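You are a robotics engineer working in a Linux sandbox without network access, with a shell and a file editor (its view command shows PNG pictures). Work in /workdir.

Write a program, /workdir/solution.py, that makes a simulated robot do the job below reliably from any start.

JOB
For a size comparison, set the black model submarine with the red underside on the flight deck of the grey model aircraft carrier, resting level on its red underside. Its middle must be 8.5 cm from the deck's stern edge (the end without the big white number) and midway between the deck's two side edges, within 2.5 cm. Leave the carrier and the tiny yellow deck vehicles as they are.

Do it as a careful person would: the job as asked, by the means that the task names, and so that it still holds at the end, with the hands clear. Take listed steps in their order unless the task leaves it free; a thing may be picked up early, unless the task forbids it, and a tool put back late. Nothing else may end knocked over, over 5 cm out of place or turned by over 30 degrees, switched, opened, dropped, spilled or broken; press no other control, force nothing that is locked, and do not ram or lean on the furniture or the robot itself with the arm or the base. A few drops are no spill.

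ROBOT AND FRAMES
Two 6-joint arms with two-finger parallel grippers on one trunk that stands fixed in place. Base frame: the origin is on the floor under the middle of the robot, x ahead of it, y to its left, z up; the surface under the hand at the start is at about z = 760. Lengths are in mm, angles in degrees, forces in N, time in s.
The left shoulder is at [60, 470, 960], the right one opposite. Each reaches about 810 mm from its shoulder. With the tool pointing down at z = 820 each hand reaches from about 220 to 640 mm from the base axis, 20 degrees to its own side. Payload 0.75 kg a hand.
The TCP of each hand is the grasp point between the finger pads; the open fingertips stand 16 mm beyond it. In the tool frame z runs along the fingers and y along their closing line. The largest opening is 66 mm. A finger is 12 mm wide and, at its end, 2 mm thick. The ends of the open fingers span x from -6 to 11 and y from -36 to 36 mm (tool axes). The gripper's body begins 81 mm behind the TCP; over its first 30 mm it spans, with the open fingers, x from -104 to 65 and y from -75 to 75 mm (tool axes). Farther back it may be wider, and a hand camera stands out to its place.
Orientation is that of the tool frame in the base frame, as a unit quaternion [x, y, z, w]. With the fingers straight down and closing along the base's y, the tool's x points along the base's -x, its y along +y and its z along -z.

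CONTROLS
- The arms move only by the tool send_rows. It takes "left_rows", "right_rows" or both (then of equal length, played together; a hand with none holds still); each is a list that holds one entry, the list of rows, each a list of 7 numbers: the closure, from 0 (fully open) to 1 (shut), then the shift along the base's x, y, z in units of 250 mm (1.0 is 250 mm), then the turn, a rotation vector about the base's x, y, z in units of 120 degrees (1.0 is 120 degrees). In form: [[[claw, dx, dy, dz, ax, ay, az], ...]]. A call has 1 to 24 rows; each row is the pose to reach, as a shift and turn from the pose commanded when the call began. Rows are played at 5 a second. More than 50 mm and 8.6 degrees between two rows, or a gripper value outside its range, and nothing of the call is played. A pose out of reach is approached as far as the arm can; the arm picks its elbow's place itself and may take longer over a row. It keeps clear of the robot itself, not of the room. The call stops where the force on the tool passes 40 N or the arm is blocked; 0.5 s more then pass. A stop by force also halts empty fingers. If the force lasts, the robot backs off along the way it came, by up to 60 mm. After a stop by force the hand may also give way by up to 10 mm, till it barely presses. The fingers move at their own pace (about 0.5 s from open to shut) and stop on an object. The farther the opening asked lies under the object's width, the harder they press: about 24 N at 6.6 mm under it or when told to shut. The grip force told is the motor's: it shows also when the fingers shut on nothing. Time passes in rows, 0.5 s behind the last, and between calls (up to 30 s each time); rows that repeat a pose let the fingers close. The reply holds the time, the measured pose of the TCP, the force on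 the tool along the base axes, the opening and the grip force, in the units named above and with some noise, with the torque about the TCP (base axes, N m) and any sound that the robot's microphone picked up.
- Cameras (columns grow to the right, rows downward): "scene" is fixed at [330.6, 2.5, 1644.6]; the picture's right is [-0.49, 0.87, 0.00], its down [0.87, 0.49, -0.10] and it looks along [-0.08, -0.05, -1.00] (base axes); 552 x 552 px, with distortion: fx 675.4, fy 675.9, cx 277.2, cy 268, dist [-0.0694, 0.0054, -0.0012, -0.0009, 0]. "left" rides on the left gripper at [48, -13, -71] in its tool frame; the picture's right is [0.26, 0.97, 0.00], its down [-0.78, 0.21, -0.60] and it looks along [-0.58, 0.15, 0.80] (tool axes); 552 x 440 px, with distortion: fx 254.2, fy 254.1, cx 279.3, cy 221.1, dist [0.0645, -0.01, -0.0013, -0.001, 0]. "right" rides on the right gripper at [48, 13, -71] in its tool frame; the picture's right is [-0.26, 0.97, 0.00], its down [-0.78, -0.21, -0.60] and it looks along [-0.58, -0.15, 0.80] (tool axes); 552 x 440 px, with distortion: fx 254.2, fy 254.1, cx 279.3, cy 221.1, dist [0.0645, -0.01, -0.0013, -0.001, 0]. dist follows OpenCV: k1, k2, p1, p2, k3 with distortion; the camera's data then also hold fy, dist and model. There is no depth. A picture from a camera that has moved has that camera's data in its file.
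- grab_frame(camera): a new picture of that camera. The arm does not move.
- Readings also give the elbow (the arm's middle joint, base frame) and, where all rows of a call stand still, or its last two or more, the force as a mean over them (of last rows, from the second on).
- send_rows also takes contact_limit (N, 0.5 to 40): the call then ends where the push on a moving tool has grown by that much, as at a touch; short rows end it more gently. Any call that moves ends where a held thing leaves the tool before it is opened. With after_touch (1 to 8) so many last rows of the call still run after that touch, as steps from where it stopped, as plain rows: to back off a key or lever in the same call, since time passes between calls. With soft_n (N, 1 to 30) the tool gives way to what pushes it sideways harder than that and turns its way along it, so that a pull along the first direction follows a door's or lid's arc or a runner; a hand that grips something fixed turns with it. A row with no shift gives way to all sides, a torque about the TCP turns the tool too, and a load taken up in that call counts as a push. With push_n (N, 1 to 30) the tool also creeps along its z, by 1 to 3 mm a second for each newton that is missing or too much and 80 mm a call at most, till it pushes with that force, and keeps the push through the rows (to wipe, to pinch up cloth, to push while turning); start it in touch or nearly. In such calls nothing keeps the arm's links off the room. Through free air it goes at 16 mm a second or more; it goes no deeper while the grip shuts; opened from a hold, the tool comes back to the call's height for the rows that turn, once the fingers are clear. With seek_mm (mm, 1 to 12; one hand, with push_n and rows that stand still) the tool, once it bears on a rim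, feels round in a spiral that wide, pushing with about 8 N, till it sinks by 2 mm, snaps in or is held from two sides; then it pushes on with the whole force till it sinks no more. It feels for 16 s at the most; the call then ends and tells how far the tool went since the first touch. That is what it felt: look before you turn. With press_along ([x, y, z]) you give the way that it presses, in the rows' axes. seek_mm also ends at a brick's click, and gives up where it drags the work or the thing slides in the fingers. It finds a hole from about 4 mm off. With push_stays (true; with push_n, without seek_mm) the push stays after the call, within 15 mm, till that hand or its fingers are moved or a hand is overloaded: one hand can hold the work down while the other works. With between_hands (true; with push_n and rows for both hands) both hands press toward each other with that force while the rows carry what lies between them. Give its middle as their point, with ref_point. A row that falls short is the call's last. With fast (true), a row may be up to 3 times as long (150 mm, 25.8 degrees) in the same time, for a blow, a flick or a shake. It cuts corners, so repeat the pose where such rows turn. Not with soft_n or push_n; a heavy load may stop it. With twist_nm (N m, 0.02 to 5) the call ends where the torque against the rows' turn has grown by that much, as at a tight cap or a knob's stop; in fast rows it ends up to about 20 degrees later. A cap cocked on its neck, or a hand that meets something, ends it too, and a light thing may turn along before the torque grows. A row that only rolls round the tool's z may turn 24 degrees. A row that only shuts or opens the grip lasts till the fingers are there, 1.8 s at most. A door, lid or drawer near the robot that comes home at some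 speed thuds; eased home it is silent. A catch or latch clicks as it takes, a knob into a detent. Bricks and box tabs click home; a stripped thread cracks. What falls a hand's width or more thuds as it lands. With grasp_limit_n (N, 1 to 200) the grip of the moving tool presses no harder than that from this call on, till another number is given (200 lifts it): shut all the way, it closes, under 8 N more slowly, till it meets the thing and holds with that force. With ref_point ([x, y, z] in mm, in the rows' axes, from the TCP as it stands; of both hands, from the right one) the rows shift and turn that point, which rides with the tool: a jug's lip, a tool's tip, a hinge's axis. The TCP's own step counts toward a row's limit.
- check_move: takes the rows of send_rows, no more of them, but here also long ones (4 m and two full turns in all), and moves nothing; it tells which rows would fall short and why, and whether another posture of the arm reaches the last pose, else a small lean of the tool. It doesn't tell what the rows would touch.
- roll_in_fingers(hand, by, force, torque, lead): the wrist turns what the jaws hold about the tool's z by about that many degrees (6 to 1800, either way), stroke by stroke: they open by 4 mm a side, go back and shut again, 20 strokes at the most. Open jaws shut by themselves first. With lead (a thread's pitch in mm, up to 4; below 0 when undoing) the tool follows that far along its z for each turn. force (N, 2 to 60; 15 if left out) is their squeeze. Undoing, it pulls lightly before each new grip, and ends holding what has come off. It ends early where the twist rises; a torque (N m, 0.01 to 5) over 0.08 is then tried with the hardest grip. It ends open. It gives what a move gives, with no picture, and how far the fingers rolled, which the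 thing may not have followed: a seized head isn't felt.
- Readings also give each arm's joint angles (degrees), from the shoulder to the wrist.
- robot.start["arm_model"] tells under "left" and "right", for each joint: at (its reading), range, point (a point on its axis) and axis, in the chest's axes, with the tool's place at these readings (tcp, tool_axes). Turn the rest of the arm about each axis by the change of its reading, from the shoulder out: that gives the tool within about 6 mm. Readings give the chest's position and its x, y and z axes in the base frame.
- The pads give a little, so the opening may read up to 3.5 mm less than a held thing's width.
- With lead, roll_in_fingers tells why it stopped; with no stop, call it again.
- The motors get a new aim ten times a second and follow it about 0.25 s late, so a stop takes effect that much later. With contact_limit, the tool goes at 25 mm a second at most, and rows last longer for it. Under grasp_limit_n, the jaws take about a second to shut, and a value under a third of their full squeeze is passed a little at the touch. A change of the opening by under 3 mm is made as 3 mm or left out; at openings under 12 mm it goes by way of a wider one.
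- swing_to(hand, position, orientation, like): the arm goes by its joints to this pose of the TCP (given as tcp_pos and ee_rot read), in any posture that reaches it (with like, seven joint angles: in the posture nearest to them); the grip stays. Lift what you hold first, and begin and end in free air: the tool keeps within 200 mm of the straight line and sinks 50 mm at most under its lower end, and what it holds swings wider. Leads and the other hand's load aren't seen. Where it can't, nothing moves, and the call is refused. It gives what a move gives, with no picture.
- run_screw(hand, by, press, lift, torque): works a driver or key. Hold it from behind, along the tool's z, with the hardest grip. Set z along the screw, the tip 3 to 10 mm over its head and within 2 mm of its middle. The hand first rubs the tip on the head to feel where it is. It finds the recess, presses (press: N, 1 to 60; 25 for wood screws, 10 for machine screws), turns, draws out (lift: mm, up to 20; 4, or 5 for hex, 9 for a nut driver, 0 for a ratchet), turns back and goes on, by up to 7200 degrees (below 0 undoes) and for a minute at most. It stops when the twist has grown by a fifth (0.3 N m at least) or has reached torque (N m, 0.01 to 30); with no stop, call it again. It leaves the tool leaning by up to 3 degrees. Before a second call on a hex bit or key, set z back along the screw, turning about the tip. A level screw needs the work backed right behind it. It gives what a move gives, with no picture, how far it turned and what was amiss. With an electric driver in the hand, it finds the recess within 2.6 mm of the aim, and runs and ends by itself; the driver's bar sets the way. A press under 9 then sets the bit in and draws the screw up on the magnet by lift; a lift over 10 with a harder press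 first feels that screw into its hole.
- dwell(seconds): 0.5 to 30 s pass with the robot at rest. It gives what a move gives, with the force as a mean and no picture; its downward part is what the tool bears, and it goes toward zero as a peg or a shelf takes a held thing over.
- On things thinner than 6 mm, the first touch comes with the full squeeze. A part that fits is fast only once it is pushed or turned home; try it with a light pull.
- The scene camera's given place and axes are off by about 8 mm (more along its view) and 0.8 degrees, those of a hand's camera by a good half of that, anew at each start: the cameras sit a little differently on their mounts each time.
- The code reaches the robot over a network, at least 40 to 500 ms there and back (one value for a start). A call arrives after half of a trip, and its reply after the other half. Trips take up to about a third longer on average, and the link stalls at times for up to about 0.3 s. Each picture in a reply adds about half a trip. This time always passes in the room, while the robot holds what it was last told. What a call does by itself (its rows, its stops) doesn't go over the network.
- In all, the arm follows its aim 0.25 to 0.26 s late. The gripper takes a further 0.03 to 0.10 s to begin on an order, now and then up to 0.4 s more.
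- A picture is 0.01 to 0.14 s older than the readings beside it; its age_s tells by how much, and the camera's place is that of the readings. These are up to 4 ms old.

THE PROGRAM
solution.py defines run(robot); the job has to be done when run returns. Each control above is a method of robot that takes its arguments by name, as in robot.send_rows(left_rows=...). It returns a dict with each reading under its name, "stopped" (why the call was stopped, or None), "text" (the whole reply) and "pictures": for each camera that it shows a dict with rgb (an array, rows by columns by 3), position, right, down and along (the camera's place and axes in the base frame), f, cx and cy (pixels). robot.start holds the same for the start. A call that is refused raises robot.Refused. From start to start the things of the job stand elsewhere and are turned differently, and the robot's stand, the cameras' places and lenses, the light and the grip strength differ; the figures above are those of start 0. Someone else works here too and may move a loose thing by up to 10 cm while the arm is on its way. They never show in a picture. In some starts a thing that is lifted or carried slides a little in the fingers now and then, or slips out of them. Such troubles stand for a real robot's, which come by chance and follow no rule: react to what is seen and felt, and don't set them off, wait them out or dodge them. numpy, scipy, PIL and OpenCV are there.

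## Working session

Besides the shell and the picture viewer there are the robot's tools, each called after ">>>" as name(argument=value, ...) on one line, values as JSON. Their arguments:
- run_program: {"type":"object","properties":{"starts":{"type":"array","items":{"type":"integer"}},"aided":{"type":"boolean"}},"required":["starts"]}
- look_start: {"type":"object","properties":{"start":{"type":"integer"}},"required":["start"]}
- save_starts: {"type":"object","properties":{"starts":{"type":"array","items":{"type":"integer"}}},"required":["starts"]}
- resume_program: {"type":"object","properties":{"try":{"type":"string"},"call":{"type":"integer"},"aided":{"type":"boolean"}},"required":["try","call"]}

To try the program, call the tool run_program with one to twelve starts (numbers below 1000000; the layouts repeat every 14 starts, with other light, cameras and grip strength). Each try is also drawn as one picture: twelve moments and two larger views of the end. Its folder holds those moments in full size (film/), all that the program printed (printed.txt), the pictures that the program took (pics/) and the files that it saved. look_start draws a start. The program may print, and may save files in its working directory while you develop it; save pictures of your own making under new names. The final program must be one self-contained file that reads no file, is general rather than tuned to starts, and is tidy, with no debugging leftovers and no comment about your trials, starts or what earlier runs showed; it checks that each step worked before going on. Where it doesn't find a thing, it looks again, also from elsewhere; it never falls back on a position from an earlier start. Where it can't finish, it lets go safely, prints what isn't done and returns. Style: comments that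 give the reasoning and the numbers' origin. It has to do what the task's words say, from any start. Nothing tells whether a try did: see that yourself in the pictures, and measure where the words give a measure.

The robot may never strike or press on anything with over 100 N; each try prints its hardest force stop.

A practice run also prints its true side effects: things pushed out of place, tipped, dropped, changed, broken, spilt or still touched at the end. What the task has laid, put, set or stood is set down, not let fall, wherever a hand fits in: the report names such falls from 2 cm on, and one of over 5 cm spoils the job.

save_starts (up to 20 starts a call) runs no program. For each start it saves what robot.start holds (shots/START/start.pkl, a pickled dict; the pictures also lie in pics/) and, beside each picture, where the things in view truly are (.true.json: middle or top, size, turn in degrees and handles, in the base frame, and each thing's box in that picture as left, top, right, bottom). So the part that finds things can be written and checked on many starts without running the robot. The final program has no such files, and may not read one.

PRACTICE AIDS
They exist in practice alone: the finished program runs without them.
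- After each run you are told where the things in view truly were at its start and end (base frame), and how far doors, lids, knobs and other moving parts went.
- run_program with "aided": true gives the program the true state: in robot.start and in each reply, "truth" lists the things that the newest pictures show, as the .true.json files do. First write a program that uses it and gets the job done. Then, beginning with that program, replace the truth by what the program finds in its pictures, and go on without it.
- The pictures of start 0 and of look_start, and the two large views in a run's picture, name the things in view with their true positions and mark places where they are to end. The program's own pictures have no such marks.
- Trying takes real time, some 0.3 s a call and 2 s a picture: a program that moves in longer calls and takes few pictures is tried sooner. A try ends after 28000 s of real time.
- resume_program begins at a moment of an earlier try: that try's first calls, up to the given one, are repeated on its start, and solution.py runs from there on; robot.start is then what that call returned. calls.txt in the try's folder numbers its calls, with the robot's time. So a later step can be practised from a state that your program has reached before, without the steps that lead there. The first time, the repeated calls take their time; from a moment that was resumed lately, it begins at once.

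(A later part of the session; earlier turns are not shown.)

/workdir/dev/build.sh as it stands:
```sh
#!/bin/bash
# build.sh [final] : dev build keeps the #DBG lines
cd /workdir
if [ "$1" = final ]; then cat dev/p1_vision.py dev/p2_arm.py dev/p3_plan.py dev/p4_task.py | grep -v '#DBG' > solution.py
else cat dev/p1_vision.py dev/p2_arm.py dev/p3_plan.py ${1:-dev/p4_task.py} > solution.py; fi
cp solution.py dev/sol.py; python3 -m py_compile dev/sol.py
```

View /workdir/dev/t.png

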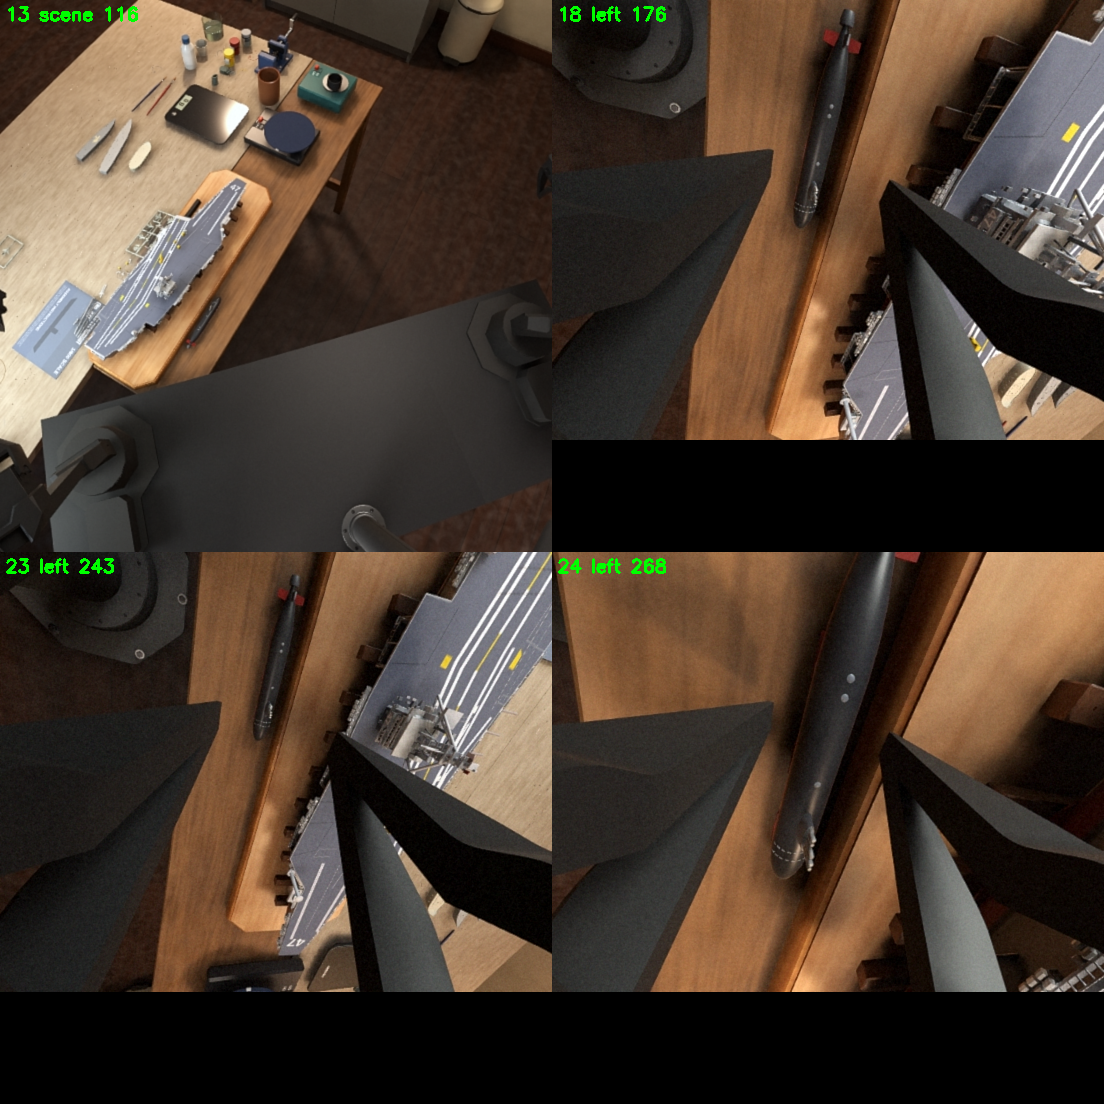

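```bash
cd /workdir; cat dev/mv.py; python3 dev/mv.py 2>&1 | tail -50 | cut -c1-160
```

```text
import glob,re,ast,numpy as np
n=0
for f in sorted(glob.glob('runs/0*/notes.txt')):
    prev=None;n+=1;gr=False
    for l in open(f):
        if 'GRIP' in l or 'TROUBLE' in l: gr=True
        if 'PLAN' in l: gr=False
        m=re.search(r'PIC \d+ \w+ (\[.*\])',l)
        if not m: continue
        try:t=ast.literal_eval(m.group(1))
        except: continue
        sub=[o for o in t if o[2] is not None];dk=[o for o in t if o[2] is None]
        if not sub or not dk: continue
        s,d=sub[0],dk[0]
        a=np.radians(d[1]+180);R=np.array([[np.cos(a),np.sin(a)],[-np.sin(a),np.cos(a)]])
        rel=R@(np.array(s[0][:2])-d[0][:2])
        if prev is not None:
            ds=np.linalg.norm(np.array(s[0][:2])-prev[0][0][:2]);dd=np.linalg.norm(np.array(d[0][:2])-prev[1][0][:2])
            if (ds>25 and s[0][2]<800 and prev[0][0][2]<800 and not gr) or dd>8:
                print(f[5:16],l.split()[0],'sub' if dd<=8 else 'CARRIER',prev[2].round(),'->',rel.round(),'d',round(max(ds,dd)),'yaw',s[1]-d[1],'tilt',s[2],'z',s[0][2])
        prev=(s,d,rel)
print(n)
009_start11 56.3 sub [  67. -176.] -> [   3. -173.] d 64 yaw 0.0 tilt 3 z 777.0
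010_start7/ 58.4 sub [ 123. -174.] -> [  62. -177.] d 61 yaw 0.0 tilt 3 z 777.0
011_start3/ 51.9 sub [ -14. -166.] -> [  37. -158.] d 52 yaw 1.0 tilt 20 z 777.0
013_start3/ 59.3 sub [ -14. -166.] -> [  73. -178.] d 88 yaw 0.0 tilt 10 z 777.0
014_start25 59.3 sub [  67. -176.] -> [ 104. -138.] d 53 yaw 8.0 tilt 13 z 777.0
014_start27 66.8 sub [ -24. -142.] -> [  26. -186.] d 67 yaw 4.0 tilt 10 z 777.0
015_start31 72.5 sub [ -14. -166.] -> [  66. -186.] d 82 yaw -2.0 tilt 12 z 777.0
015_start36 158.4 CARRIER [ -25. -148.] -> [-5.  3.] d 192 yaw 0.0 tilt 4 z 887.0
016_start30 81.9 sub [ 147. -171.] -> [ 223. -146.] d 80 yaw 1.0 tilt 5 z 777.0
016_start36 72.0 sub [ 124. -171.] -> [ 181. -160.] d 58 yaw 1.0 tilt 4 z 777.0
016_start41 84.9 sub [ -24. -142.] -> [  51. -157.] d 76 yaw -1.0 tilt 0 z 777.0
018_start44 90.0 sub [ 147. -171.] -> [ 205. -168.] d 58 yaw 0.0 tilt 2 z 777.0
018_start45 86.1 sub [ -14. -166.] -> [  59. -171.] d 73 yaw 0.0 tilt 6 z 777.0
018_start48 97.8 sub [  94. -141.] -> [  24. -148.] d 70 yaw 0.0 tilt 7 z 777.0
018_start50 79.6 sub [ 124. -171.] -> [  38. -156.] d 88 yaw -2.0 tilt 41 z 775.0
018_start55 101.8 sub [ -24. -142.] -> [  15. -182.] d 56 yaw -6.0 tilt 23 z 777.0
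019_start59 229.6 sub [  -4. -149.] -> [ -53. -163.] d 51 yaw 6.0 tilt 50 z 774.0
019_start60 204.7 sub [   1. -151.] -> [  54. -186.] d 63 yaw 1.0 tilt 20 z 777.0
019_start63 86.7 sub [ 123. -174.] -> [ 207. -151.] d 87 yaw 1.0 tilt 22 z 777.0
019_start65 90.5 sub [   6. -160.] -> [  62. -149.] d 57 yaw 1.0 tilt 4 z 777.0
020_start10 97.4 sub [ -14. -166.] -> [  55. -152.] d 70 yaw 1.0 tilt 17 z 777.0
020_start10 86.0 sub [ 123. -174.] -> [  45. -193.] d 80 yaw 0.0 tilt 5 z 777.0
021_start12 87.3 sub [ 124. -171.] -> [ 176. -162.] d 52 yaw 0.0 tilt 21 z 777.0
021_start12 81.9 sub [  67. -176.] -> [ 148. -168.] d 81 yaw 0.0 tilt 7 z 777.0
022_start12 72.6 sub [ -14. -166.] -> [  64. -157.] d 79 yaw 0.0 tilt 8 z 777.0
023_start12 229.6 sub [ -21. -132.] -> [ -20. -159.] d 27 yaw 2.0 tilt 110 z 767.0
023_start12 206.9 sub [ -33. -132.] -> [ -32. -159.] d 27 yaw 2.0 tilt 110 z 767.0
023_start13 184.1 sub [ -21. -132.] -> [  22. -197.] d 78 yaw 21.0 tilt 9 z 777.0
023_start13 231.7 sub [  45. -133.] -> [  -1. -148.] d 48 yaw 3.0 tilt 50 z 774.0
024_start12 268.8 sub [ -19. -129.] -> [ -21. -155.] d 26 yaw -3.0 tilt 6 z 777.0
024_start12 70.3 sub [ -14. -166.] -> [  57. -176.] d 72 yaw 0.0 tilt 8 z 777.0
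024_start13 221.3 sub [  64. -133.] -> [  22. -170.] d 56 yaw 5.0 tilt 9 z 777.0
024_start13 67.8 sub [   0. -175.] -> [  52. -183.] d 53 yaw -1.0 tilt 17 z 777.0
024_start13 251.6 sub [  34. -133.] -> [  32. -158.] d 25 yaw -1.0 tilt 5 z 777.0
024_start13 115.8 CARRIER [ 124. -170.] -> [ 117. -143.] d 40 yaw 4.0 tilt 2 z 777.0
110
```

```bash
cd /workdir; mkdir -p dev/bak17; cp dev/p[1-4]_*.py dev/bak17/; dev/build.sh; grep -c "test drop" solution.py
```

```text
0
```

>>> run_program(starts=[140,141,142,143,144,145,146,147,148,149,150,153], aided=true)

```text
start 140: the program ran to its end; ended at 173 s after 84 calls; force stops 0; side effects: none; picture: runs/025_start140/film.png
truly, at the start (base frame, mm): model submarine middle [299.0, -15.0, 777.0], turned 90.0 degrees; aft flight deck top [462.0, -15.0, 842.0], turned 90.0 degrees; tiny crash crane middle [477.0, -188.0, 852.0], turned 90.0 degrees; tiny tow tractor middle [461.0, -238.0, 847.0], turned 90.0 degrees; model aircraft carrier middle [464.0, -204.0, 856.0], turned 90.0 degrees; tiny tow tractor middle [478.0, -244.0, 847.0], turned 90.0 degrees; tiny fire truck middle [474.0, -272.0, 849.0], turned 90.0 degrees; sprue stub middle [472.0, -282.0, 848.0], turned 90.0 degrees; wooden display base middle [449.0, -219.0, 775.0], turned 90.0 degrees; plain light sprue rod middle [571.0, 59.0, 764.0], turned 90.0 degrees; light runner with three pins middle [582.0, 45.0, 765.0], turned 90.0 degrees; thick dark runner with an end pin middle [569.0, 12.0, 765.0], turned 90.0 degrees; dark T-shaped runner middle [579.0, -5.0, 765.0], turned 90.0 degrees; long light runner with a short branch middle [592.0, 20.0, 765.0], turned 90.0 degrees; thin dark sprue rod middle [603.0, 36.0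, 764.0], turned 93.0 degrees; stubby thick light offcut middle [610.0, 38.0, 765.0], turned 90.0 degrees
truly, at the end (base frame, mm): model submarine middle [460.0, -16.0, 859.0], turned 89.0 degrees; aft flight deck top [462.0, -15.0, 842.0], turned 90.0 degrees; turntable platter middle [410.0, -715.0, 810.0], turned to -0.0 degrees (shut 0.0, open 360.0); display turntable middle [434.0, -715.0, 775.0], turned 90.0 degrees; turntable switch middle [513.0, -725.0, 795.0], slid to 0.0 (shut 0.0, open 10.0); sprue stub middle [472.0, -282.0, 848.0], turned 90.0 degrees; tiny fire truck middle [474.0, -272.0, 849.0], turned 90.0 degrees; history plaque middle [524.0, -361.0, 786.0], turned 90.0 degrees; tiny tow tractor middle [461.0, -238.0, 847.0], turned 90.0 degrees; tiny tow tractor middle [478.0, -244.0, 847.0], turned 90.0 degrees
truly, parts that move: dial turns from 0 (shut) to 355 (open) degrees: 0 at the start, 0 to 0 on the way, 0 at the end; turntable platter turns from 0 (shut) to 360 (open) degrees: -0 at the start, -0 to -0 on the way, -0 at the end; turntable switch slides from 0 (shut) to 10 (open) mm: 0 at the start, 0 to 0 on the way, 0 at the end; booklet cover turns from 0 (shut) to 180 (open) degrees: -0 at the start, -0 to -0 on the way, -0 at the end
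Done: the submarine rests on the aft flight deck.

start 141: the program ran to its end; ended at 133 s after 75 calls; force stops 0; side effects: none; picture: runs/025_start141/film.png
truly, at the start (base frame, mm): model submarine middle [343.0, 159.0, 777.0], turned 135.0 degrees; aft flight deck top [373.0, 351.0, 842.0], turned 135.0 degrees; model aircraft carrier middle [508.0, 219.0, 856.0], turned 135.0 degrees; tiny tow tractor middle [530.0, 193.0, 847.0], turned 135.0 degrees; tiny crash crane middle [506.0, 239.0, 852.0], turned 135.0 degrees; plain light sprue rod middle [397.0, 481.0, 764.0], turned 135.0 degrees; thick dark runner with an end pin middle [429.0, 447.0, 765.0], turned 135.0 degrees; tiny fire truck middle [563.0, 178.0, 849.0], turned 135.0 degrees; light runner with three pins middle [415.0, 479.0, 765.0], turned 135.0 degrees; sprue stub middle [568.0, 170.0, 848.0], turned 135.0 degrees; wooden display base middle [508.0, 199.0, 775.0], turned 135.0 degrees; dark T-shaped runner middle [449.0, 441.0, 765.0], turned 135.0 degrees; long light runner with a short branch middle [440.0, 468.0, 765.0], turned 135.0 degrees; thin dark sprue rod middle [437.0, 487.0, 764.0], turned 138.0 degrees; long light runner with a long branch middle [452.0, 471.0, 765.0], turned 135.0 degrees; stubby thick light offcut middle [440.0, 493.0, 765.0], turned 135.0 degrees
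truly, at the end (base frame, mm): model submarine middle [374.0, 353.0, 859.0], turned 135.0 degrees; aft flight deck top [373.0, 351.0, 842.0], turned 135.0 degrees; plain light sprue rod middle [397.0, 481.0, 764.0], turned 135.0 degrees; light runner with three pins middle [415.0, 479.0, 765.0], turned 135.0 degrees; booklet cover middle [436.0, 534.0, 763.0], turned to -0.0 degrees (shut 0.0, open 180.0); instruction booklet middle [436.0, 534.0, 761.0], turned 134.0 degrees; stubby thick light offcut middle [440.0, 493.0, 765.0], turned 135.0 degrees; thin dark sprue rod middle [437.0, 487.0, 764.0], turned 138.0 degrees; dial middle [156.0, 735.0, 808.0], turned to 0.0 degrees (shut 0.0, open 355.0); long light runner with a short branch middle [440.0, 468.0, 765.0], turned 135.0 degrees; thick dark runner with an end pin middle [429.0, 447.0, 765.0], turned 135.0 degrees; long light runner with a long branch middle [452.0, 471.0, 765.0], turned 135.0 degrees; thin dark sprue rod middle [455.0, 476.0, 764.0], turned 135.0 degrees; very thin light sprue rod middle [445.0, 454.0, 764.0], turned 135.0 degrees; short light pinned offcut middle [460.0, 459.0, 764.0], turned 135.0 degrees; dark T-shaped runner middle [449.0, 441.0, 765.0], turned 135.0 degrees
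truly, parts that move: booklet cover turns from 0 (shut) to 180 (open) degrees: -0 at the start, -0 to -0 on the way, -0 at the end; dial turns from 0 (shut) to 355 (open) degrees: 0 at the start, 0 to 0 on the way, 0 at the end
Done: the submarine rests on the aft flight deck.

start 142: the program ran to its end; ended at 204 s after 94 calls; force stops 0; side effects: none; picture: runs/025_start142/film.png
truly, at the start (base frame, mm): model submarine middle [391.0, -162.0, 777.0], turned 90.0 degrees; aft flight deck top [562.0, -15.0, 842.0], turned 90.0 degrees; tiny tow tractor middle [561.0, -238.0, 847.0], turned 90.0 degrees; tiny fire truck middle [574.0, -272.0, 849.0], turned 90.0 degrees; tiny tow tractor middle [578.0, -244.0, 847.0], turned 90.0 degrees; tiny crash crane middle [577.0, -188.0, 852.0], turned 90.0 degrees; sprue stub middle [572.0, -281.0, 848.0], turned 90.0 degrees; model aircraft carrier middle [564.0, -204.0, 856.0], turned 90.0 degrees; wooden display base middle [550.0, -219.0, 775.0], turned 90.0 degrees; plain light sprue rod middle [671.0, 60.0, 764.0], turned 90.0 degrees; thick dark runner with an end pin middle [669.0, 13.0, 765.0], turned 90.0 degrees; light runner with three pins middle [682.0, 45.0, 765.0], turned 90.0 degrees; dark T-shaped runner middle [679.0, -5.0, 765.0], turned 90.0 degrees; ship nameplate middle [634.0, -206.0, 786.0], turned 90.0 degrees; long light runner with a short branch middle [692.0, 20.0, 765.0], turned 90.0 degrees; tiny wide-winged bomber middle [653.0, -220.0, 788.0], turned 90.0 degrees
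truly, at the end (base frame, mm): model submarine middle [568.0, -14.0, 859.0], turned 110.0 degrees; aft flight deck top [562.0, -15.0, 842.0], turned 90.0 degrees; turntable platter middle [510.0, -715.0, 810.0], turned to -0.0 degrees (shut 0.0, open 360.0); display turntable middle [534.0, -715.0, 775.0], turned 90.0 degrees
truly, parts that move: turntable platter turns from 0 (shut) to 360 (open) degrees: -0 at the start, -0 to -0 on the way, -0 at the end; booklet cover turns from 0 (shut) to 180 (open) degrees: -0 at the start, -0 to -0 on the way, -0 at the end
Done: the submarine rests on the aft flight deck.

start 143: the program ran to its end; ended at 187 s after 106 calls; force stops 0; side effects: none; picture: runs/025_start143/film.png
truly, at the start (base frame, mm): model submarine middle [346.0, 49.0, 777.0], turned 90.0 degrees; aft flight deck top [512.0, 35.0, 842.0], turned 90.0 degrees; tiny tow tractor middle [511.0, -188.0, 847.0], turned 90.0 degrees; model aircraft carrier middle [514.0, -154.0, 856.0], turned 90.0 degrees; tiny crash crane middle [527.0, -138.0, 852.0], turned 90.0 degrees; tiny tow tractor middle [528.0, -194.0, 847.0], turned 90.0 degrees; tiny fire truck middle [524.0, -222.0, 849.0], turned 90.0 degrees; sprue stub middle [530.0, -202.0, 844.0], turned 90.0 degrees; sprue stub middle [522.0, -232.0, 848.0], turned 90.0 degrees; wooden display base middle [499.0, -169.0, 775.0], turned 90.0 degrees; ship nameplate middle [584.0, -157.0, 786.0], turned 90.0 degrees; tiny wide-winged bomber middle [602.0, -170.0, 788.0], turned 90.0 degrees; plain light sprue rod middle [621.0, 109.0, 764.0], turned 90.0 degrees; tiny swept-wing attack jet middle [605.0, -228.0, 786.0], turned 89.0 degrees; light runner with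 three pins middle [632.0, 95.0, 765.0], turned 90.0 degrees; thick dark runner with an end pin middle [619.0, 62.0, 765.0], turned 90.0 degrees
truly, at the end (base frame, mm): model submarine middle [514.0, 39.0, 859.0], turned 90.0 degrees; aft flight deck top [512.0, 35.0, 842.0], turned 90.0 degrees; turntable platter middle [460.0, -665.0, 810.0], turned to -0.0 degrees (shut 0.0, open 360.0); display turntable middle [484.0, -665.0, 775.0], turned 90.0 degrees; turntable switch middle [563.0, -675.0, 795.0], slid to 0.0 (shut 0.0, open 10.0); mixer cup middle [425.0, -895.0, 821.0], turned to -0.0 degrees (shut 0.0, open 360.0)
truly, parts that move: turntable platter turns from 0 (shut) to 360 (open) degrees: -0 at the start, -0 to -0 on the way, -0 at the end; booklet cover turns from 0 (shut) to 180 (open) degrees: -0 at the start, -0 to -0 on the way, -0 at the end; turntable switch slides from 0 (shut) to 10 (open) mm: 0 at the start, 0 to 0 on the way, 0 at the end; mixer cup turns from 0 (shut) to 360 (open) degrees: -0 at the start, -0 to -0 on the way, -0 at the end
Done: the submarine rests on the aft flight deck.

start 144: the program ran to its end; ended at 174 s after 81 calls; force stops 0; side effects: none; picture: runs/025_start144/film.png
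truly, at the start (base frame, mm): model submarine middle [300.0, 157.0, 777.0], turned 135.0 degrees; aft flight deck top [373.0, 351.0, 842.0], turned 135.0 degrees; plain light sprue rod middle [397.0, 481.0, 764.0], turned 135.0 degrees; thick dark runner with an end pin middle [429.0, 447.0, 765.0], turned 135.0 degrees; light runner with three pins middle [415.0, 479.0, 765.0], turned 135.0 degrees; dark T-shaped runner middle [449.0, 441.0, 765.0], turned 135.0 degrees; long light runner with a short branch middle [440.0, 468.0, 765.0], turned 135.0 degrees; thin dark sprue rod middle [437.0, 487.0, 764.0], turned 138.0 degrees; stubby thick light offcut middle [440.0, 493.0, 765.0], turned 135.0 degrees; long light runner with a long branch middle [452.0, 471.0, 765.0], turned 135.0 degrees; short light pinned offcut middle [460.0, 459.0, 764.0], turned 135.0 degrees; thin dark sprue rod middle [455.0, 476.0, 764.0], turned 135.0 degrees; booklet cover middle [436.0, 534.0, 763.0], turned to -0.0 degrees (shut 0.0, open 180.0); instruction booklet middle [436.0, 534.0, 761.0], turned 134.0 degrees; model aircraft carrier middle [508.0, 219.0, 856.0], turned 135.0 degrees; sprue corner middle [506.0, 418.0, 762.0], turned 135.0 degrees
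truly, at the end (base frame, mm): model submarine middle [371.0, 355.0, 859.0], turned 135.0 degrees; aft flight deck top [373.0, 351.0, 842.0], turned 135.0 degrees; plain light sprue rod middle [397.0, 481.0, 764.0], turned 135.0 degrees; light runner with three pins middle [415.0, 479.0, 765.0], turned 135.0 degrees; booklet cover middle [436.0, 534.0, 763.0], turned to -0.0 degrees (shut 0.0, open 180.0); instruction booklet middle [436.0, 534.0, 761.0], turned 134.0 degrees; stubby thick light offcut middle [440.0, 493.0, 765.0], turned 135.0 degrees; thin dark sprue rod middle [437.0, 487.0, 764.0], turned 138.0 degrees; long light runner with a short branch middle [440.0, 468.0, 765.0], turned 135.0 degrees; dial middle [156.0, 735.0, 808.0], turned to 0.0 degrees (shut 0.0, open 355.0); thick dark runner with an end pin middle [429.0, 447.0, 765.0], turned 135.0 degrees; long light runner with a long branch middle [452.0, 471.0, 765.0], turned 135.0 degrees; thin dark sprue rod middle [455.0, 476.0, 764.0], turned 135.0 degrees; very thin light sprue rod middle [445.0, 454.0, 764.0], turned 135.0 degrees; short light pinned offcut middle [460.0, 459.0, 764.0], turned 135.0 degrees; dark T-shaped runner middle [449.0, 441.0, 765.0], turned 135.0 degrees
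truly, parts that move: booklet cover turns from 0 (shut) to 180 (open) degrees: -0 at the start, -0 to -0 on the way, -0 at the end; dial turns from 0 (shut) to 355 (open) degrees: 0 at the start, 0 to 0 on the way, 0 at the end
Done: the submarine rests on the aft flight deck.

start 145: the program ran to its end; ended at 165 s after 89 calls; force stops 0; side effects: none; picture: runs/025_start145/film.png
truly, at the start (base frame, mm): model submarine middle [387.0, -15.0, 777.0], turned 90.0 degrees; aft flight deck top [562.0, -15.0, 842.0], turned 90.0 degrees; model aircraft carrier middle [564.0, -204.0, 856.0], turned 90.0 degrees; tiny crash crane middle [577.0, -188.0, 852.0], turned 90.0 degrees; tiny tow tractor middle [561.0, -238.0, 847.0], turned 90.0 degrees; tiny tow tractor middle [578.0, -244.0, 847.0], turned 90.0 degrees; sprue stub middle [580.0, -252.0, 844.0], turned 90.0 degrees; tiny fire truck middle [574.0, -272.0, 849.0], turned 90.0 degrees; sprue stub middle [572.0, -282.0, 848.0], turned 90.0 degrees; wooden display base middle [549.0, -219.0, 775.0], turned 90.0 degrees; ship nameplate middle [634.0, -207.0, 786.0], turned 90.0 degrees; tiny wide-winged bomber middle [652.0, -220.0, 788.0], turned 90.0 degrees; sprue stub middle [669.0, -132.0, 767.0], turned 90.0 degrees; dark runner with a middle pin middle [663.0, -195.0, 765.0], turned 90.0 degrees; short dark pinned offcut middle [663.0, -25.0, 764.0], turned 90.0 degrees; tiny forklift middle [682.0, -136.0, 765.0], turned 90.0 degrees
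truly, at the end (base frame, mm): model submarine middle [566.0, -16.0, 859.0], turned 110.0 degrees; aft flight deck top [562.0, -15.0, 842.0], turned 90.0 degrees; turntable platter middle [510.0, -715.0, 810.0], turned to -0.0 degrees (shut 0.0, open 360.0); display turntable middle [534.0, -715.0, 775.0], turned 90.0 degrees
truly, parts that move: dial turns from 0 (shut) to 355 (open) degrees: 0 at the start, 0 to 0 on the way, 0 at the end; booklet cover turns from 0 (shut) to 180 (open) degrees: -0 at the start, -0 to -0 on the way, -0 at the end; turntable platter turns from 0 (shut) to 360 (open) degrees: -0 at the start, -0 to -0 on the way, -0 at the end
Done: the submarine rests on the aft flight deck.

start 146: the program ran to its end; ended at 156 s after 83 calls; force stops 0; side effects: none; picture: runs/025_start146/film.png
truly, at the start (base frame, mm): model submarine middle [371.0, -109.0, 777.0], turned 90.0 degrees; aft flight deck top [512.0, -15.0, 842.0], turned 90.0 degrees; tiny tow tractor middle [511.0, -238.0, 847.0], turned 90.0 degrees; model aircraft carrier middle [514.0, -204.0, 856.0], turned 90.0 degrees; tiny crash crane middle [527.0, -188.0, 852.0], turned 90.0 degrees; tiny tow tractor middle [528.0, -244.0, 847.0], turned 90.0 degrees; plain light sprue rod middle [621.0, 59.0, 764.0], turned 90.0 degrees; tiny fire truck middle [524.0, -272.0, 849.0], turned 90.0 degrees; thick dark runner with an end pin middle [619.0, 12.0, 765.0], turned 90.0 degrees; sprue stub middle [522.0, -282.0, 848.0], turned 90.0 degrees; light runner with three pins middle [632.0, 45.0, 765.0], turned 90.0 degrees; dark T-shaped runner middle [629.0, -5.0, 765.0], turned 90.0 degrees; long light runner with a short branch middle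 [642.0, 20.0, 765.0], turned 90.0 degrees; thin dark sprue rod middle [653.0, 36.0, 764.0], turned 93.0 degrees; short light pinned offcut middle [650.0, 0.0, 764.0], turned 90.0 degrees; long light runner with a long branch middle [653.0, 14.0, 765.0], turned 90.0 degrees
truly, at the end (base frame, mm): model submarine middle [513.0, -11.0, 859.0], turned 100.0 degrees; aft flight deck top [512.0, -15.0, 842.0], turned 90.0 degrees; turntable platter middle [460.0, -715.0, 810.0], turned to -0.0 degrees (shut 0.0, open 360.0); display turntable middle [484.0, -715.0, 775.0], turned 90.0 degrees; turntable switch middle [563.0, -725.0, 795.0], slid to 0.0 (shut 0.0, open 10.0); sprue stub middle [522.0, -282.0, 848.0], turned 90.0 degrees; tiny fire truck middle [524.0, -272.0, 849.0], turned 90.0 degrees
truly, parts that move: turntable platter turns from 0 (shut) to 360 (open) degrees: -0 at the start, -0 to -0 on the way, -0 at the end; booklet cover turns from 0 (shut) to 180 (open) degrees: -0 at the start, -0 to -0 on the way, -0 at the end; turntable switch slides from 0 (shut) to 10 (open) mm: 0 at the start, 0 to 0 on the way, 0 at the end
Done: the submarine rests on the aft flight deck.

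start 147: the program ran to its end; ended at 164 s after 86 calls; force stops 0; side effects: none; picture: runs/025_start147/film.png
truly, at the start (base frame, mm): model submarine middle [338.0, -88.0, 777.0], turned 90.0 degrees; aft flight deck top [512.0, 35.0, 842.0], turned 90.0 degrees; tiny tow tractor middle [511.0, -188.0, 847.0], turned 90.0 degrees; model aircraft carrier middle [514.0, -154.0, 856.0], turned 90.0 degrees; tiny crash crane middle [527.0, -138.0, 852.0], turned 90.0 degrees; tiny tow tractor middle [528.0, -194.0, 847.0], turned 90.0 degrees; tiny fire truck middle [524.0, -222.0, 849.0], turned 90.0 degrees; sprue stub middle [530.0, -202.0, 844.0], turned 90.0 degrees; sprue stub middle [522.0, -232.0, 848.0], turned 90.0 degrees; wooden display base middle [499.0, -169.0, 775.0], turned 90.0 degrees; ship nameplate middle [584.0, -157.0, 786.0], turned 90.0 degrees; tiny wide-winged bomber middle [602.0, -170.0, 788.0], turned 90.0 degrees; tiny swept-wing attack jet middle [605.0, -228.0, 786.0], turned 89.0 degrees; dark runner with a middle pin middle [613.0, -145.0, 765.0], turned 90.0 degrees; history plaque middle [574.0, -311.0, 786.0], turned 90.0 degrees; tiny mid-size delta jet middle [605.0, -259.0, 786.0], turned 90.0 degrees
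truly, at the end (base frame, mm): model submarine middle [517.0, 36.0, 859.0], turned 90.0 degrees; aft flight deck top [512.0, 35.0, 842.0], turned 90.0 degrees; turntable platter middle [460.0, -665.0, 810.0], turned to -0.0 degrees (shut 0.0, open 360.0); display turntable middle [484.0, -665.0, 775.0], turned 90.0 degrees; turntable switch middle [563.0, -675.0, 795.0], slid to 0.0 (shut 0.0, open 10.0); mixer cup middle [425.0, -895.0, 821.0], turned to -0.0 degrees (shut 0.0, open 360.0)
truly, parts that move: turntable platter turns from 0 (shut) to 360 (open) degrees: -0 at the start, -0 to -0 on the way, -0 at the end; turntable switch slides from 0 (shut) to 10 (open) mm: 0 at the start, 0 to 0 on the way, 0 at the end; dial turns from 0 (shut) to 355 (open) degrees: 0 at the start, 0 to 0 on the way, 0 at the end; booklet cover turns from 0 (shut) to 180 (open) degrees: -0 at the start, -0 to -0 on the way, -0 at the end; mixer cup turns from 0 (shut) to 360 (open) degrees: -0 at the start, -0 to -0 on the way, -0 at the end
Done: the submarine rests on the aft flight deck.

start 148: the program ran to its end; ended at 127 s after 75 calls; force stops 0; side effects: none; picture: runs/025_start148/film.png
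truly, at the start (base frame, mm): model submarine middle [304.0, 178.0, 777.0], turned 135.0 degrees; aft flight deck top [337.0, 387.0, 842.0], turned 135.0 degrees; tiny tow tractor middle [494.0, 228.0, 847.0], turned 135.0 degrees; sprue stub middle [533.0, 206.0, 848.0], turned 135.0 degrees; tiny fire truck middle [528.0, 214.0, 849.0], turned 135.0 degrees; tiny tow tractor middle [510.0, 236.0, 847.0], turned 135.0 degrees; plain light sprue rod middle [362.0, 516.0, 764.0], turned 135.0 degrees; model aircraft carrier middle [473.0, 255.0, 856.0], turned 135.0 degrees; thick dark runner with an end pin middle [394.0, 482.0, 765.0], turned 135.0 degrees; light runner with three pins middle [380.0, 514.0, 765.0], turned 135.0 degrees; dark T-shaped runner middle [413.0, 477.0, 765.0], turned 135.0 degrees; long light runner with a short branch middle [404.0, 504.0, 765.0], turned 135.0 degrees; tiny crash crane middle [470.0, 274.0, 852.0], turned 135.0 degrees; thin dark sprue rod middle [401.0, 523.0, 764.0], turned 138.0 degrees; long light runner with a long branch middle [417.0, 507.0, 765.0], turned 135.0 degrees; wooden display base middle [473.0, 234.0, 775.0], turned 135.0 degrees
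truly, at the end (base frame, mm): model submarine middle [336.0, 390.0, 859.0], turned 135.0 degrees; aft flight deck top [337.0, 387.0, 842.0], turned 135.0 degrees; plain light sprue rod middle [362.0, 516.0, 764.0], turned 135.0 degrees; light runner with three pins middle [380.0, 514.0, 765.0], turned 135.0 degrees; booklet cover middle [401.0, 570.0, 763.0], turned to -0.0 degrees (shut 0.0, open 180.0); stubby thick light offcut middle [405.0, 529.0, 765.0], turned 135.0 degrees; thin dark sprue rod middle [401.0, 523.0, 764.0], turned 138.0 degrees; instruction booklet middle [401.0, 570.0, 761.0], turned 134.0 degrees; long light runner with a short branch middle [404.0, 504.0, 765.0], turned 135.0 degrees; thick dark runner with an end pin middle [394.0, 482.0, 765.0], turned 135.0 degrees; long light runner with a long branch middle [417.0, 507.0, 765.0], turned 135.0 degrees; thin dark sprue rod middle [420.0, 511.0, 764.0], turned 135.0 degrees; very thin light sprue rod middle [410.0, 489.0, 764.0], turned 135.0 degrees; dark T-shaped runner middle [413.0, 477.0, 765.0], turned 135.0 degrees; short light pinned offcut middle [424.0, 494.0, 764.0], turned 135.0 degrees; short dark pinned offcut middle [416.0, 451.0, 764.0], turned 135.0 degrees
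truly, parts that move: booklet cover turns from 0 (shut) to 180 (open) degrees: -0 at the start, -0 to -0 on the way, -0 at the end
Done: the submarine rests on the aft flight deck.

start 149: the program ran to its end; ended at 153 s after 85 calls; force stops 0; side effects: none; picture: runs/025_start149/film.png
truly, at the start (base frame, mm): model submarine middle [302.0, -21.0, 777.0], turned 90.0 degrees; aft flight deck top [462.0, -15.0, 842.0], turned 90.0 degrees; tiny tow tractor middle [461.0, -238.0, 847.0], turned 90.0 degrees; tiny crash crane middle [477.0, -188.0, 852.0], turned 90.0 degrees; tiny tow tractor middle [478.0, -244.0, 847.0], turned 90.0 degrees; tiny fire truck middle [474.0, -272.0, 849.0], turned 90.0 degrees; sprue stub middle [480.0, -252.0, 844.0], turned 90.0 degrees; sprue stub middle [472.0, -281.0, 848.0], turned 90.0 degrees; model aircraft carrier middle [464.0, -204.0, 856.0], turned 90.0 degrees; wooden display base middle [450.0, -219.0, 775.0], turned 90.0 degrees; tiny wide-winged bomber middle [553.0, -220.0, 788.0], turned 90.0 degrees; history plaque middle [524.0, -361.0, 786.0], turned 90.0 degrees; aircraft sprue middle [576.0, -256.0, 778.0], turned 90.0 degrees; dark runner with a middle pin middle [563.0, -195.0, 765.0], turned 90.0 degrees; sanding stick middle [569.0, -252.0, 761.0], turned 90.0 degrees; tiny folded-wing radar plane middle [595.0, -203.0, 772.0], turned 90.0 degrees
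truly, at the end (base frame, mm): model submarine middle [467.0, -13.0, 859.0], turned 90.0 degrees; aft flight deck top [462.0, -15.0, 842.0], turned 90.0 degrees; turntable platter middle [410.0, -715.0, 810.0], turned to -0.0 degrees (shut 0.0, open 360.0); display turntable middle [434.0, -715.0, 775.0], turned 90.0 degrees; turntable switch middle [513.0, -725.0, 795.0], slid to 0.0 (shut 0.0, open 10.0); sprue stub middle [472.0, -281.0, 848.0], turned 90.0 degrees; tiny fire truck middle [474.0, -272.0, 849.0], turned 90.0 degrees; history plaque middle [524.0, -361.0, 786.0], turned 90.0 degrees; sprue stub middle [480.0, -252.0, 844.0], turned 90.0 degrees; tiny tow tractor middle [461.0, -238.0, 847.0], turned 90.0 degrees; tiny tow tractor middle [478.0, -244.0, 847.0], turned 90.0 degrees; kitchen timer middle [580.0, 410.0, 777.0], turned 90.0 degrees
truly, parts that move: turntable platter turns from 0 (shut) to 360 (open) degrees: -0 at the start, -0 to -0 on the way, -0 at the end; turntable switch slides from 0 (shut) to 10 (open) mm: 0 at the start, 0 to 0 on the way, 0 at the end; dial turns from 0 (shut) to 355 (open) degrees: 0 at the start, 0 to 0 on the way, 0 at the end; booklet cover turns from 0 (shut) to 180 (open) degrees: -0 at the start, -0 to -0 on the way, -0 at the end
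Done: the submarine rests on the aft flight deck.

start 150: the program ran to its end; ended at 178 s after 93 calls; force stops 0; side effects: none; picture: runs/025_start150/film.png
truly, at the start (base frame, mm): model submarine middle [300.0, -76.0, 777.0], turned 90.0 degrees; aft flight deck top [462.0, 85.0, 842.0], turned 90.0 degrees; tiny tow tractor middle [461.0, -138.0, 847.0], turned 90.0 degrees; tiny fire truck middle [474.0, -172.0, 849.0], turned 90.0 degrees; sprue stub middle [472.0, -182.0, 848.0], turned 90.0 degrees; tiny tow tractor middle [478.0, -144.0, 847.0], turned 90.0 degrees; sprue stub middle [480.0, -152.0, 844.0], turned 90.0 degrees; tiny crash crane middle [477.0, -88.0, 852.0], turned 90.0 degrees; model aircraft carrier middle [464.0, -104.0, 856.0], turned 90.0 degrees; wooden display base middle [449.0, -119.0, 775.0], turned 90.0 degrees; history plaque middle [524.0, -261.0, 786.0], turned 90.0 degrees; tiny wide-winged bomber middle [552.0, -120.0, 788.0], turned 90.0 degrees; aircraft sprue middle [576.0, -156.0, 778.0], turned 90.0 degrees; sanding stick middle [569.0, -152.0, 761.0], turned 90.0 degrees; tiny short-winged fighter middle [602.0, -174.0, 768.0], turned 90.0 degrees; tiny wide delta jet middle [600.0, -210.0, 768.0], turned 90.0 degrees
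truly, at the end (base frame, mm): model submarine middle [462.0, 88.0, 859.0], turned 90.0 degrees; aft flight deck top [462.0, 85.0, 842.0], turned 90.0 degrees; turntable platter middle [410.0, -615.0, 810.0], turned to -0.0 degrees (shut 0.0, open 360.0); display turntable middle [434.0, -615.0, 775.0], turned 90.0 degrees; turntable switch middle [513.0, -625.0, 795.0], slid to 0.0 (shut 0.0, open 10.0); mixer cup middle [375.0, -845.0, 821.0], turned to -0.0 degrees (shut 0.0, open 360.0); kitchen timer middle [580.0, 510.0, 777.0], turned 90.0 degrees; brush pot middle [550.0, -740.0, 807.0], turned 90.0 degrees; paint mixer middle [400.0, -850.0, 786.0], turned 90.0 degrees
truly, parts that move: dial turns from 0 (shut) to 355 (open) degrees: 0 at the start, 0 to 0 on the way, 0 at the end; booklet cover turns from 0 (shut) to 180 (open) degrees: -0 at the start, -0 to -0 on the way, -0 at the end; turntable platter turns from 0 (shut) to 360 (open) degrees: -0 at the start, -0 to -0 on the way, -0 at the end; turntable switch slides from 0 (shut) to 10 (open) mm: 0 at the start, 0 to 0 on the way, 0 at the end; mixer cup turns from 0 (shut) to 360 (open) degrees: -0 at the start, -0 to -0 on the way, -0 at the end
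Done: the submarine rests on the aft flight deck.

start 153: the program ran to its end; ended at 176 s after 83 calls; force stops 0; side effects: none; picture: runs/025_start153/film.png
truly, at the start (base frame, mm): model submarine middle [370.0, 9.0, 777.0], turned 90.0 degrees; aft flight deck top [512.0, -15.0, 842.0], turned 90.0 degrees; tiny tow tractor middle [511.0, -238.0, 847.0], turned 90.0 degrees; tiny crash crane middle [527.0, -188.0, 852.0], turned 90.0 degrees; model aircraft carrier middle [514.0, -204.0, 856.0], turned 90.0 degrees; tiny tow tractor middle [528.0, -244.0, 847.0], turned 90.0 degrees; tiny fire truck middle [524.0, -272.0, 849.0], turned 90.0 degrees; sprue stub middle [522.0, -282.0, 848.0], turned 90.0 degrees; wooden display base middle [499.0, -219.0, 775.0], turned 90.0 degrees; ship nameplate middle [584.0, -207.0, 786.0], turned 90.0 degrees; history plaque middle [574.0, -361.0, 786.0], turned 90.0 degrees; sprue stub middle [619.0, -132.0, 767.0], turned 90.0 degrees; aircraft sprue middle [626.0, -256.0, 778.0], turned 90.0 degrees
truly, at the end (base frame, mm): model submarine middle [515.0, -16.0, 859.0], turned 100.0 degrees; aft flight deck top [512.0, -15.0, 842.0], turned 90.0 degrees; turntable platter middle [460.0, -715.0, 810.0], turned to -0.0 degrees (shut 0.0, open 360.0); display turntable middle [484.0, -715.0, 775.0], turned 90.0 degrees; turntable switch middle [563.0, -725.0, 795.0], slid to 0.0 (shut 0.0, open 10.0)
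truly, parts that move: dial turns from 0 (shut) to 355 (open) degrees: 0 at the start, 0 to 0 on the way, 0 at the end; turntable platter turns from 0 (shut) to 360 (open) degrees: -0 at the start, -0 to -0 on the way, -0 at the end; booklet cover turns from 0 (shut) to 180 (open) degrees: -0 at the start, -0 to -0 on the way, -0 at the end; turntable switch slides from 0 (shut) to 10 (open) mm: 0 at the start, 0 to 0 on the way, 0 at the end
Done: the submarine rests on the aft flight deck.
```

```bash
cd /workdir; python3 dev/brief.py runs/025_* | grep "==\|result\|TROUBLE" | cut -c1-150; for d in runs/025_*; do echo -n "$d  "; grep "PIC" $d/notes.txt | tail -2 | head -1 | cut -c1-90; done
```

```text
== runs/025_start140 Done: the submarine rests on the aft flight deck.
  155.5 result [2.9 -4.8 0.0] -0.77   P19 460 -16 859 y89 t0 | 462 -15 842 y90
== runs/025_start141 Done: the submarine rests on the aft flight deck.
  125.6 result [1.0 -0.1 -0.1] 0.54   P19 374 353 859 y135 t1 | 373 351 842 y135
== runs/025_start142 Done: the submarine rests on the aft flight deck.
  185.6 result [1.1 3.3 -0.3] -1.22   P21 568 -14 859 y110 t1 | 562 -15 842 y90
== runs/025_start143 Done: the submarine rests on the aft flight deck.
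  171.9 result [-2.6 -0.1 -0.2] -1.24   P24 514 39 859 y90 t1 | 512 35 842 y90
== runs/025_start144 Done: the submarine rests on the aft flight deck.
  165.7 result [-1.9 -1.0 -0.4] -0.93   P20 371 355 859 y135 t1 | 373 351 842 y135
== runs/025_start145 Done: the submarine rests on the aft flight deck.
  148.4 result [2.8 1.9 -0.3] 1.18   P19 566 -16 859 y110 t5 | 562 -15 842 y90
== runs/025_start146 Done: the submarine rests on the aft flight deck.
  139.8 result [-2.3 -1.2 0.2] 0.45   P19 513 -11 859 y100 t2 | 512 -15 842 y90
== runs/025_start147 Done: the submarine rests on the aft flight deck.
  146.2 result [0.3 2.3 0.1] 0.8   P19 517 36 859 y90 t0 | 512 35 842 y90
== runs/025_start148 Done: the submarine rests on the aft flight deck.
  120.1 result [-1.7 -1.1 -0.5] -0.57   P19 336 390 859 y135 t1 | 337 387 842 y135
== runs/025_start149 Done: the submarine rests on the aft flight deck.
  137.4 result [0.1 2.5 -0.9] 1.15   P19 467 -13 859 y90 t0 | 462 -15 842 y90
== runs/025_start150 Done: the submarine rests on the aft flight deck.
  161.8 result [-1.5 -2.1 0.2] 0.38   P21 462 88 859 y90 t0 | 462 85 842 y90
== runs/025_start153 Done: the submarine rests on the aft flight deck.
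  159.2 result [2.5 0.6 0.2] 1.46   P19 515 -16 859 y100 t3 | 512 -15 842 y90
runs/025_start140  155.5 PIC 19 left [([460.0, -16.0, 859.0], 89.0, 0), ([462.0, -15.0, 842.0], 90.0, None)]
runs/025_start141  125.6 PIC 19 left [([374.0, 353.0, 859.0], 135.0, 1), ([373.0, 351.0, 842.0], 135.0, None)
runs/025_start142  185.6 PIC 21 left [([568.0, -14.0, 859.0], 110.0, 1), ([562.0, -15.0, 842.0], 90.0, None)]
runs/025_start143  171.9 PIC 24 left [([514.0, 39.0, 859.0], 90.0, 1), ([512.0, 35.0, 842.0], 90.0, None)]
runs/025_start144  165.7 PIC 20 left [([371.0, 355.0, 859.0], 135.0, 1), ([373.0, 351.0, 842.0], 135.0, None)
runs/025_start145  148.4 PIC 19 left [([566.0, -16.0, 859.0], 110.0, 5), ([562.0, -15.0, 842.0], 90.0, None)]
runs/025_start146  139.8 PIC 19 left [([513.0, -11.0, 859.0], 100.0, 2), ([512.0, -15.0, 842.0], 90.0, None)]
runs/025_start147  146.2 PIC 19 left [([517.0, 36.0, 859.0], 90.0, 0), ([512.0, 35.0, 842.0], 90.0, None)]
runs/025_start148  120.1 PIC 19 left [([336.0, 390.0, 859.0], 135.0, 1), ([337.0, 387.0, 842.0], 135.0, None)
runs/025_start149  137.4 PIC 19 left [([467.0, -13.0, 859.0], 90.0, 0), ([462.0, -15.0, 842.0], 90.0, None)]
runs/025_start150  161.8 PIC 21 left [([462.0, 88.0, 859.0], 90.0, 0), ([462.0, 85.0, 842.0], 90.0, None)]
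runs/025_start153  159.2 PIC 19 left [([515.0, -16.0, 859.0], 100.0, 3), ([512.0, -15.0, 842.0], 90.0, None)]
```

```bash
cd /workdir; for d in runs/025_* runs/021_* runs/020_*; do echo -n "${d:5} "; grep "PIC" $d/notes.txt | tail -1 | sed 's/.*scene \[//' | cut -c1-42; done; cut -c1-170 runs/025_start145/notes.txt | grep -v "   miss\|relaxed\|   fit\|   go" | tail -32
```

```text
025_start140 ([460.0, -16.0, 859.0], 89.0, 0), ([462.0,
025_start141 ([374.0, 353.0, 859.0], 135.0, 1), ([373.0
025_start142 ([568.0, -14.0, 859.0], 110.0, 1), ([562.0
025_start143 ([514.0, 39.0, 859.0], 90.0, 1), ([512.0, 
025_start144 ([371.0, 355.0, 859.0], 135.0, 1), ([373.0
025_start145 ([566.0, -16.0, 859.0], 110.0, 5), ([562.0
025_start146 ([513.0, -11.0, 859.0], 100.0, 2), ([512.0
025_start147 ([517.0, 36.0, 859.0], 90.0, 0), ([512.0, 
025_start148 ([336.0, 390.0, 859.0], 135.0, 1), ([337.0
025_start149 ([467.0, -13.0, 859.0], 90.0, 0), ([462.0,
025_start150 ([462.0, 88.0, 859.0], 90.0, 0), ([462.0, 
025_start153 ([515.0, -16.0, 859.0], 100.0, 3), ([512.0
021_start112 ([463.0, -13.0, 859.0], 90.0, 1), ([462.0,
021_start113 ([373.0, 357.0, 859.0], 136.0, 0), ([373.0
021_start114 ([562.0, -14.0, 859.0], 110.0, 1), ([562.0
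021_start115 ([516.0, 37.0, 859.0], 90.0, 1), ([512.0, 
021_start116 ([371.0, 354.0, 859.0], 135.0, 0), ([373.0
021_start117 ([569.0, -13.0, 859.0], 110.0, 2), ([562.0
021_start118 ([514.0, -13.0, 859.0], 99.0, 2), ([512.0,
021_start119 ([516.0, 35.0, 859.0], 89.0, 1), ([512.0, 
021_start120 ([335.0, 392.0, 859.0], 135.0, 1), ([337.0
021_start121 ([464.0, -14.0, 859.0], 91.0, 3), ([462.0,
021_start122 ([464.0, 88.0, 859.0], 90.0, 0), ([462.0, 
021_start123 ([513.0, 38.0, 859.0], 90.0, 0), ([512.0, 
020_start100 ([563.0, -14.0, 859.0], 110.0, 2), ([562.0
020_start101 ([518.0, 34.0, 859.0], 90.0, 1), ([512.0, 
020_start102 ([370.0, 355.0, 859.0], 135.0, 0), ([373.0
020_start103 ([567.0, -15.0, 859.0], 110.0, 3), ([562.0
020_start104 ([517.0, -17.0, 859.0], 100.0, 2), ([512.0
020_start105 ([513.0, 39.0, 859.0], 90.0, 1), ([512.0, 
020_start106 ([336.0, 390.0, 859.0], 134.0, 0), ([337.0
020_start107 ([462.0, -13.0, 859.0], 90.0, 1), ([462.0,
020_start108 ([464.0, 89.0, 859.0], 90.0, 1), ([462.0, 
020_start109 ([511.0, 34.0, 859.0], 89.0, 1), ([512.0, 
020_start110 ([518.0, 35.0, 859.0], 90.0, 4), ([512.0, 
020_start111 ([516.0, -14.0, 859.0], 100.0, 3), ([512.0
 93.6    opening 0 17.2 14.8 None
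 94.8 PIC 9 left [([388.0, -15.0, 777.0], 90.0, 0), ([562.0, -15.0, 842.0], 90.0, None)]
 94.8 held 0.9 3 17.2 [378.7 -20.5 767.2] [-90.1  -1.0  -3.6] moved [-0.1 -0.3 -0.2  0.2  0.6  0.4]
 94.8 GRIP wanted 0 got -3.62 in tool [ 8.4  0.1 21.0] jump [ 0.6 -1.0  0.3]
 94.8 PIC 10 scene [([388.0, -15.0, 777.0], 90.0, 0), ([562.0, -15.0, 842.0], 90.0, None)]
 94.8 carrier (0.91, 40767) [-0.0 -0.0  0.0  0.0  0.0  0.0]
 94.8 route [[-20.0, -178.0, -47.0], [-20.0, -155.0, -47.0], [-20.0, -155.0, 47.0], [-19.0, -7.0, 47.0], [-19.0, -7.0, 47.0]]
 99.2 PIC 11 left [([388.0, -13.0, 790.0], 91.0, 1), ([562.0, -15.0, 842.0], 90.0, None)]
 99.2 held 0.91 3 17.2 [378.4 -18.9 780.6] [-89.6  -2.2  -3.9] moved [ 0.0  0.0  0.1  0.0 -0.0 -0.1]
102.9 PIC 12 left [([412.0, -18.0, 798.0], 90.0, 1), ([562.0, -15.0, 842.0], 90.0, None)]
102.9 held 0.89 3 17.2 [403.1 -23.5 788.9] [-90.6  -1.6  -2.7] moved [ 0.1  0.0  0.1  0.1 -0.4 -0.2]
107.7 PIC 13 left [([409.0, -16.0, 886.0], 90.0, 1), ([562.0, -15.0, 842.0], 90.0, None)]
107.7 held 0.9 3 17.2 [399.8 -23.2 877.0] [-90.3  -1.8  -2.9] moved [ 0.1 -0.1 -0.0  0.0 -0.8 -0.1]
113.2 PIC 14 left [([565.0, -15.0, 886.0], 111.0, 2), ([562.0, -15.0, 842.0], 90.0, None)]
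113.2 held 0.89 3 17.2 [555.9 -23.5 878.7] [-70.3  -2.0  -1.2] moved [ 0.0  0.0 -0.1  0.6 -1.7 -0.5]
113.2 PIC 15 scene [([566.0, -15.0, 886.0], 111.0, 2), ([562.0, -15.0, 842.0], 90.0, None)]
113.2 carrier (0.88, 33203) [ 0.1  0.4  0.0  0.0  0.0 -0.0]
122.3 PIC 16 left [([564.0, -12.0, 885.0], 110.0, 3), ([562.0, -15.0, 842.0], 90.0, None)]
122.3 held 0.86 3 17.2 [554.9 -21.2 876.9] [-71.0  -0.6   1.1] moved [-0.0  0.0 -0.1  0.4 -1.1 -0.6]
128.1 PIC 17 left [([566.0, -14.0, 869.0], 110.0, 4), ([562.0, -15.0, 842.0], 90.0, None)]
128.1 held 0.87 3 17.2 [556.9 -22.9 861.5] [-70.9   0.4   0.6] moved [-0.1  0.1  0.0  0.3 -0.6 -0.4]
128.1 keel 11.04 tips 13.8
135.4    lower 9.04 left -0.72 sent 14.01 lead [-0.2  1.0 -0.0 -0.5  0.0  0.4]
139.8    opening 30.0 28.5 0.1 None
139.8 released, tips 4.68
141.0 PIC 18 left [([566.0, -16.0, 859.0], 110.0, 5), ([562.0, -15.0, 842.0], 90.0, None)]
145.2    opening 46 46.4 0.0 None
148.4 PIC 19 left [([566.0, -16.0, 859.0], 110.0, 5), ([562.0, -15.0, 842.0], 90.0, None)]
148.4 spot 0.97 3 [557.3 -25.5 850.4] [-70.6   0.0   1.2] moved [-0.9 -1.3  0.1]
148.4 deck again (0.91, 19163) [-0.8 -0.4  0.4 -0.1 -0.1 -0.1]
148.4 result [ 2.8  1.9 -0.3] 1.18
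164.6 PIC 20 scene [([566.0, -16.0, 859.0], 110.0, 5), ([562.0, -15.0, 842.0], 90.0, None)]
```

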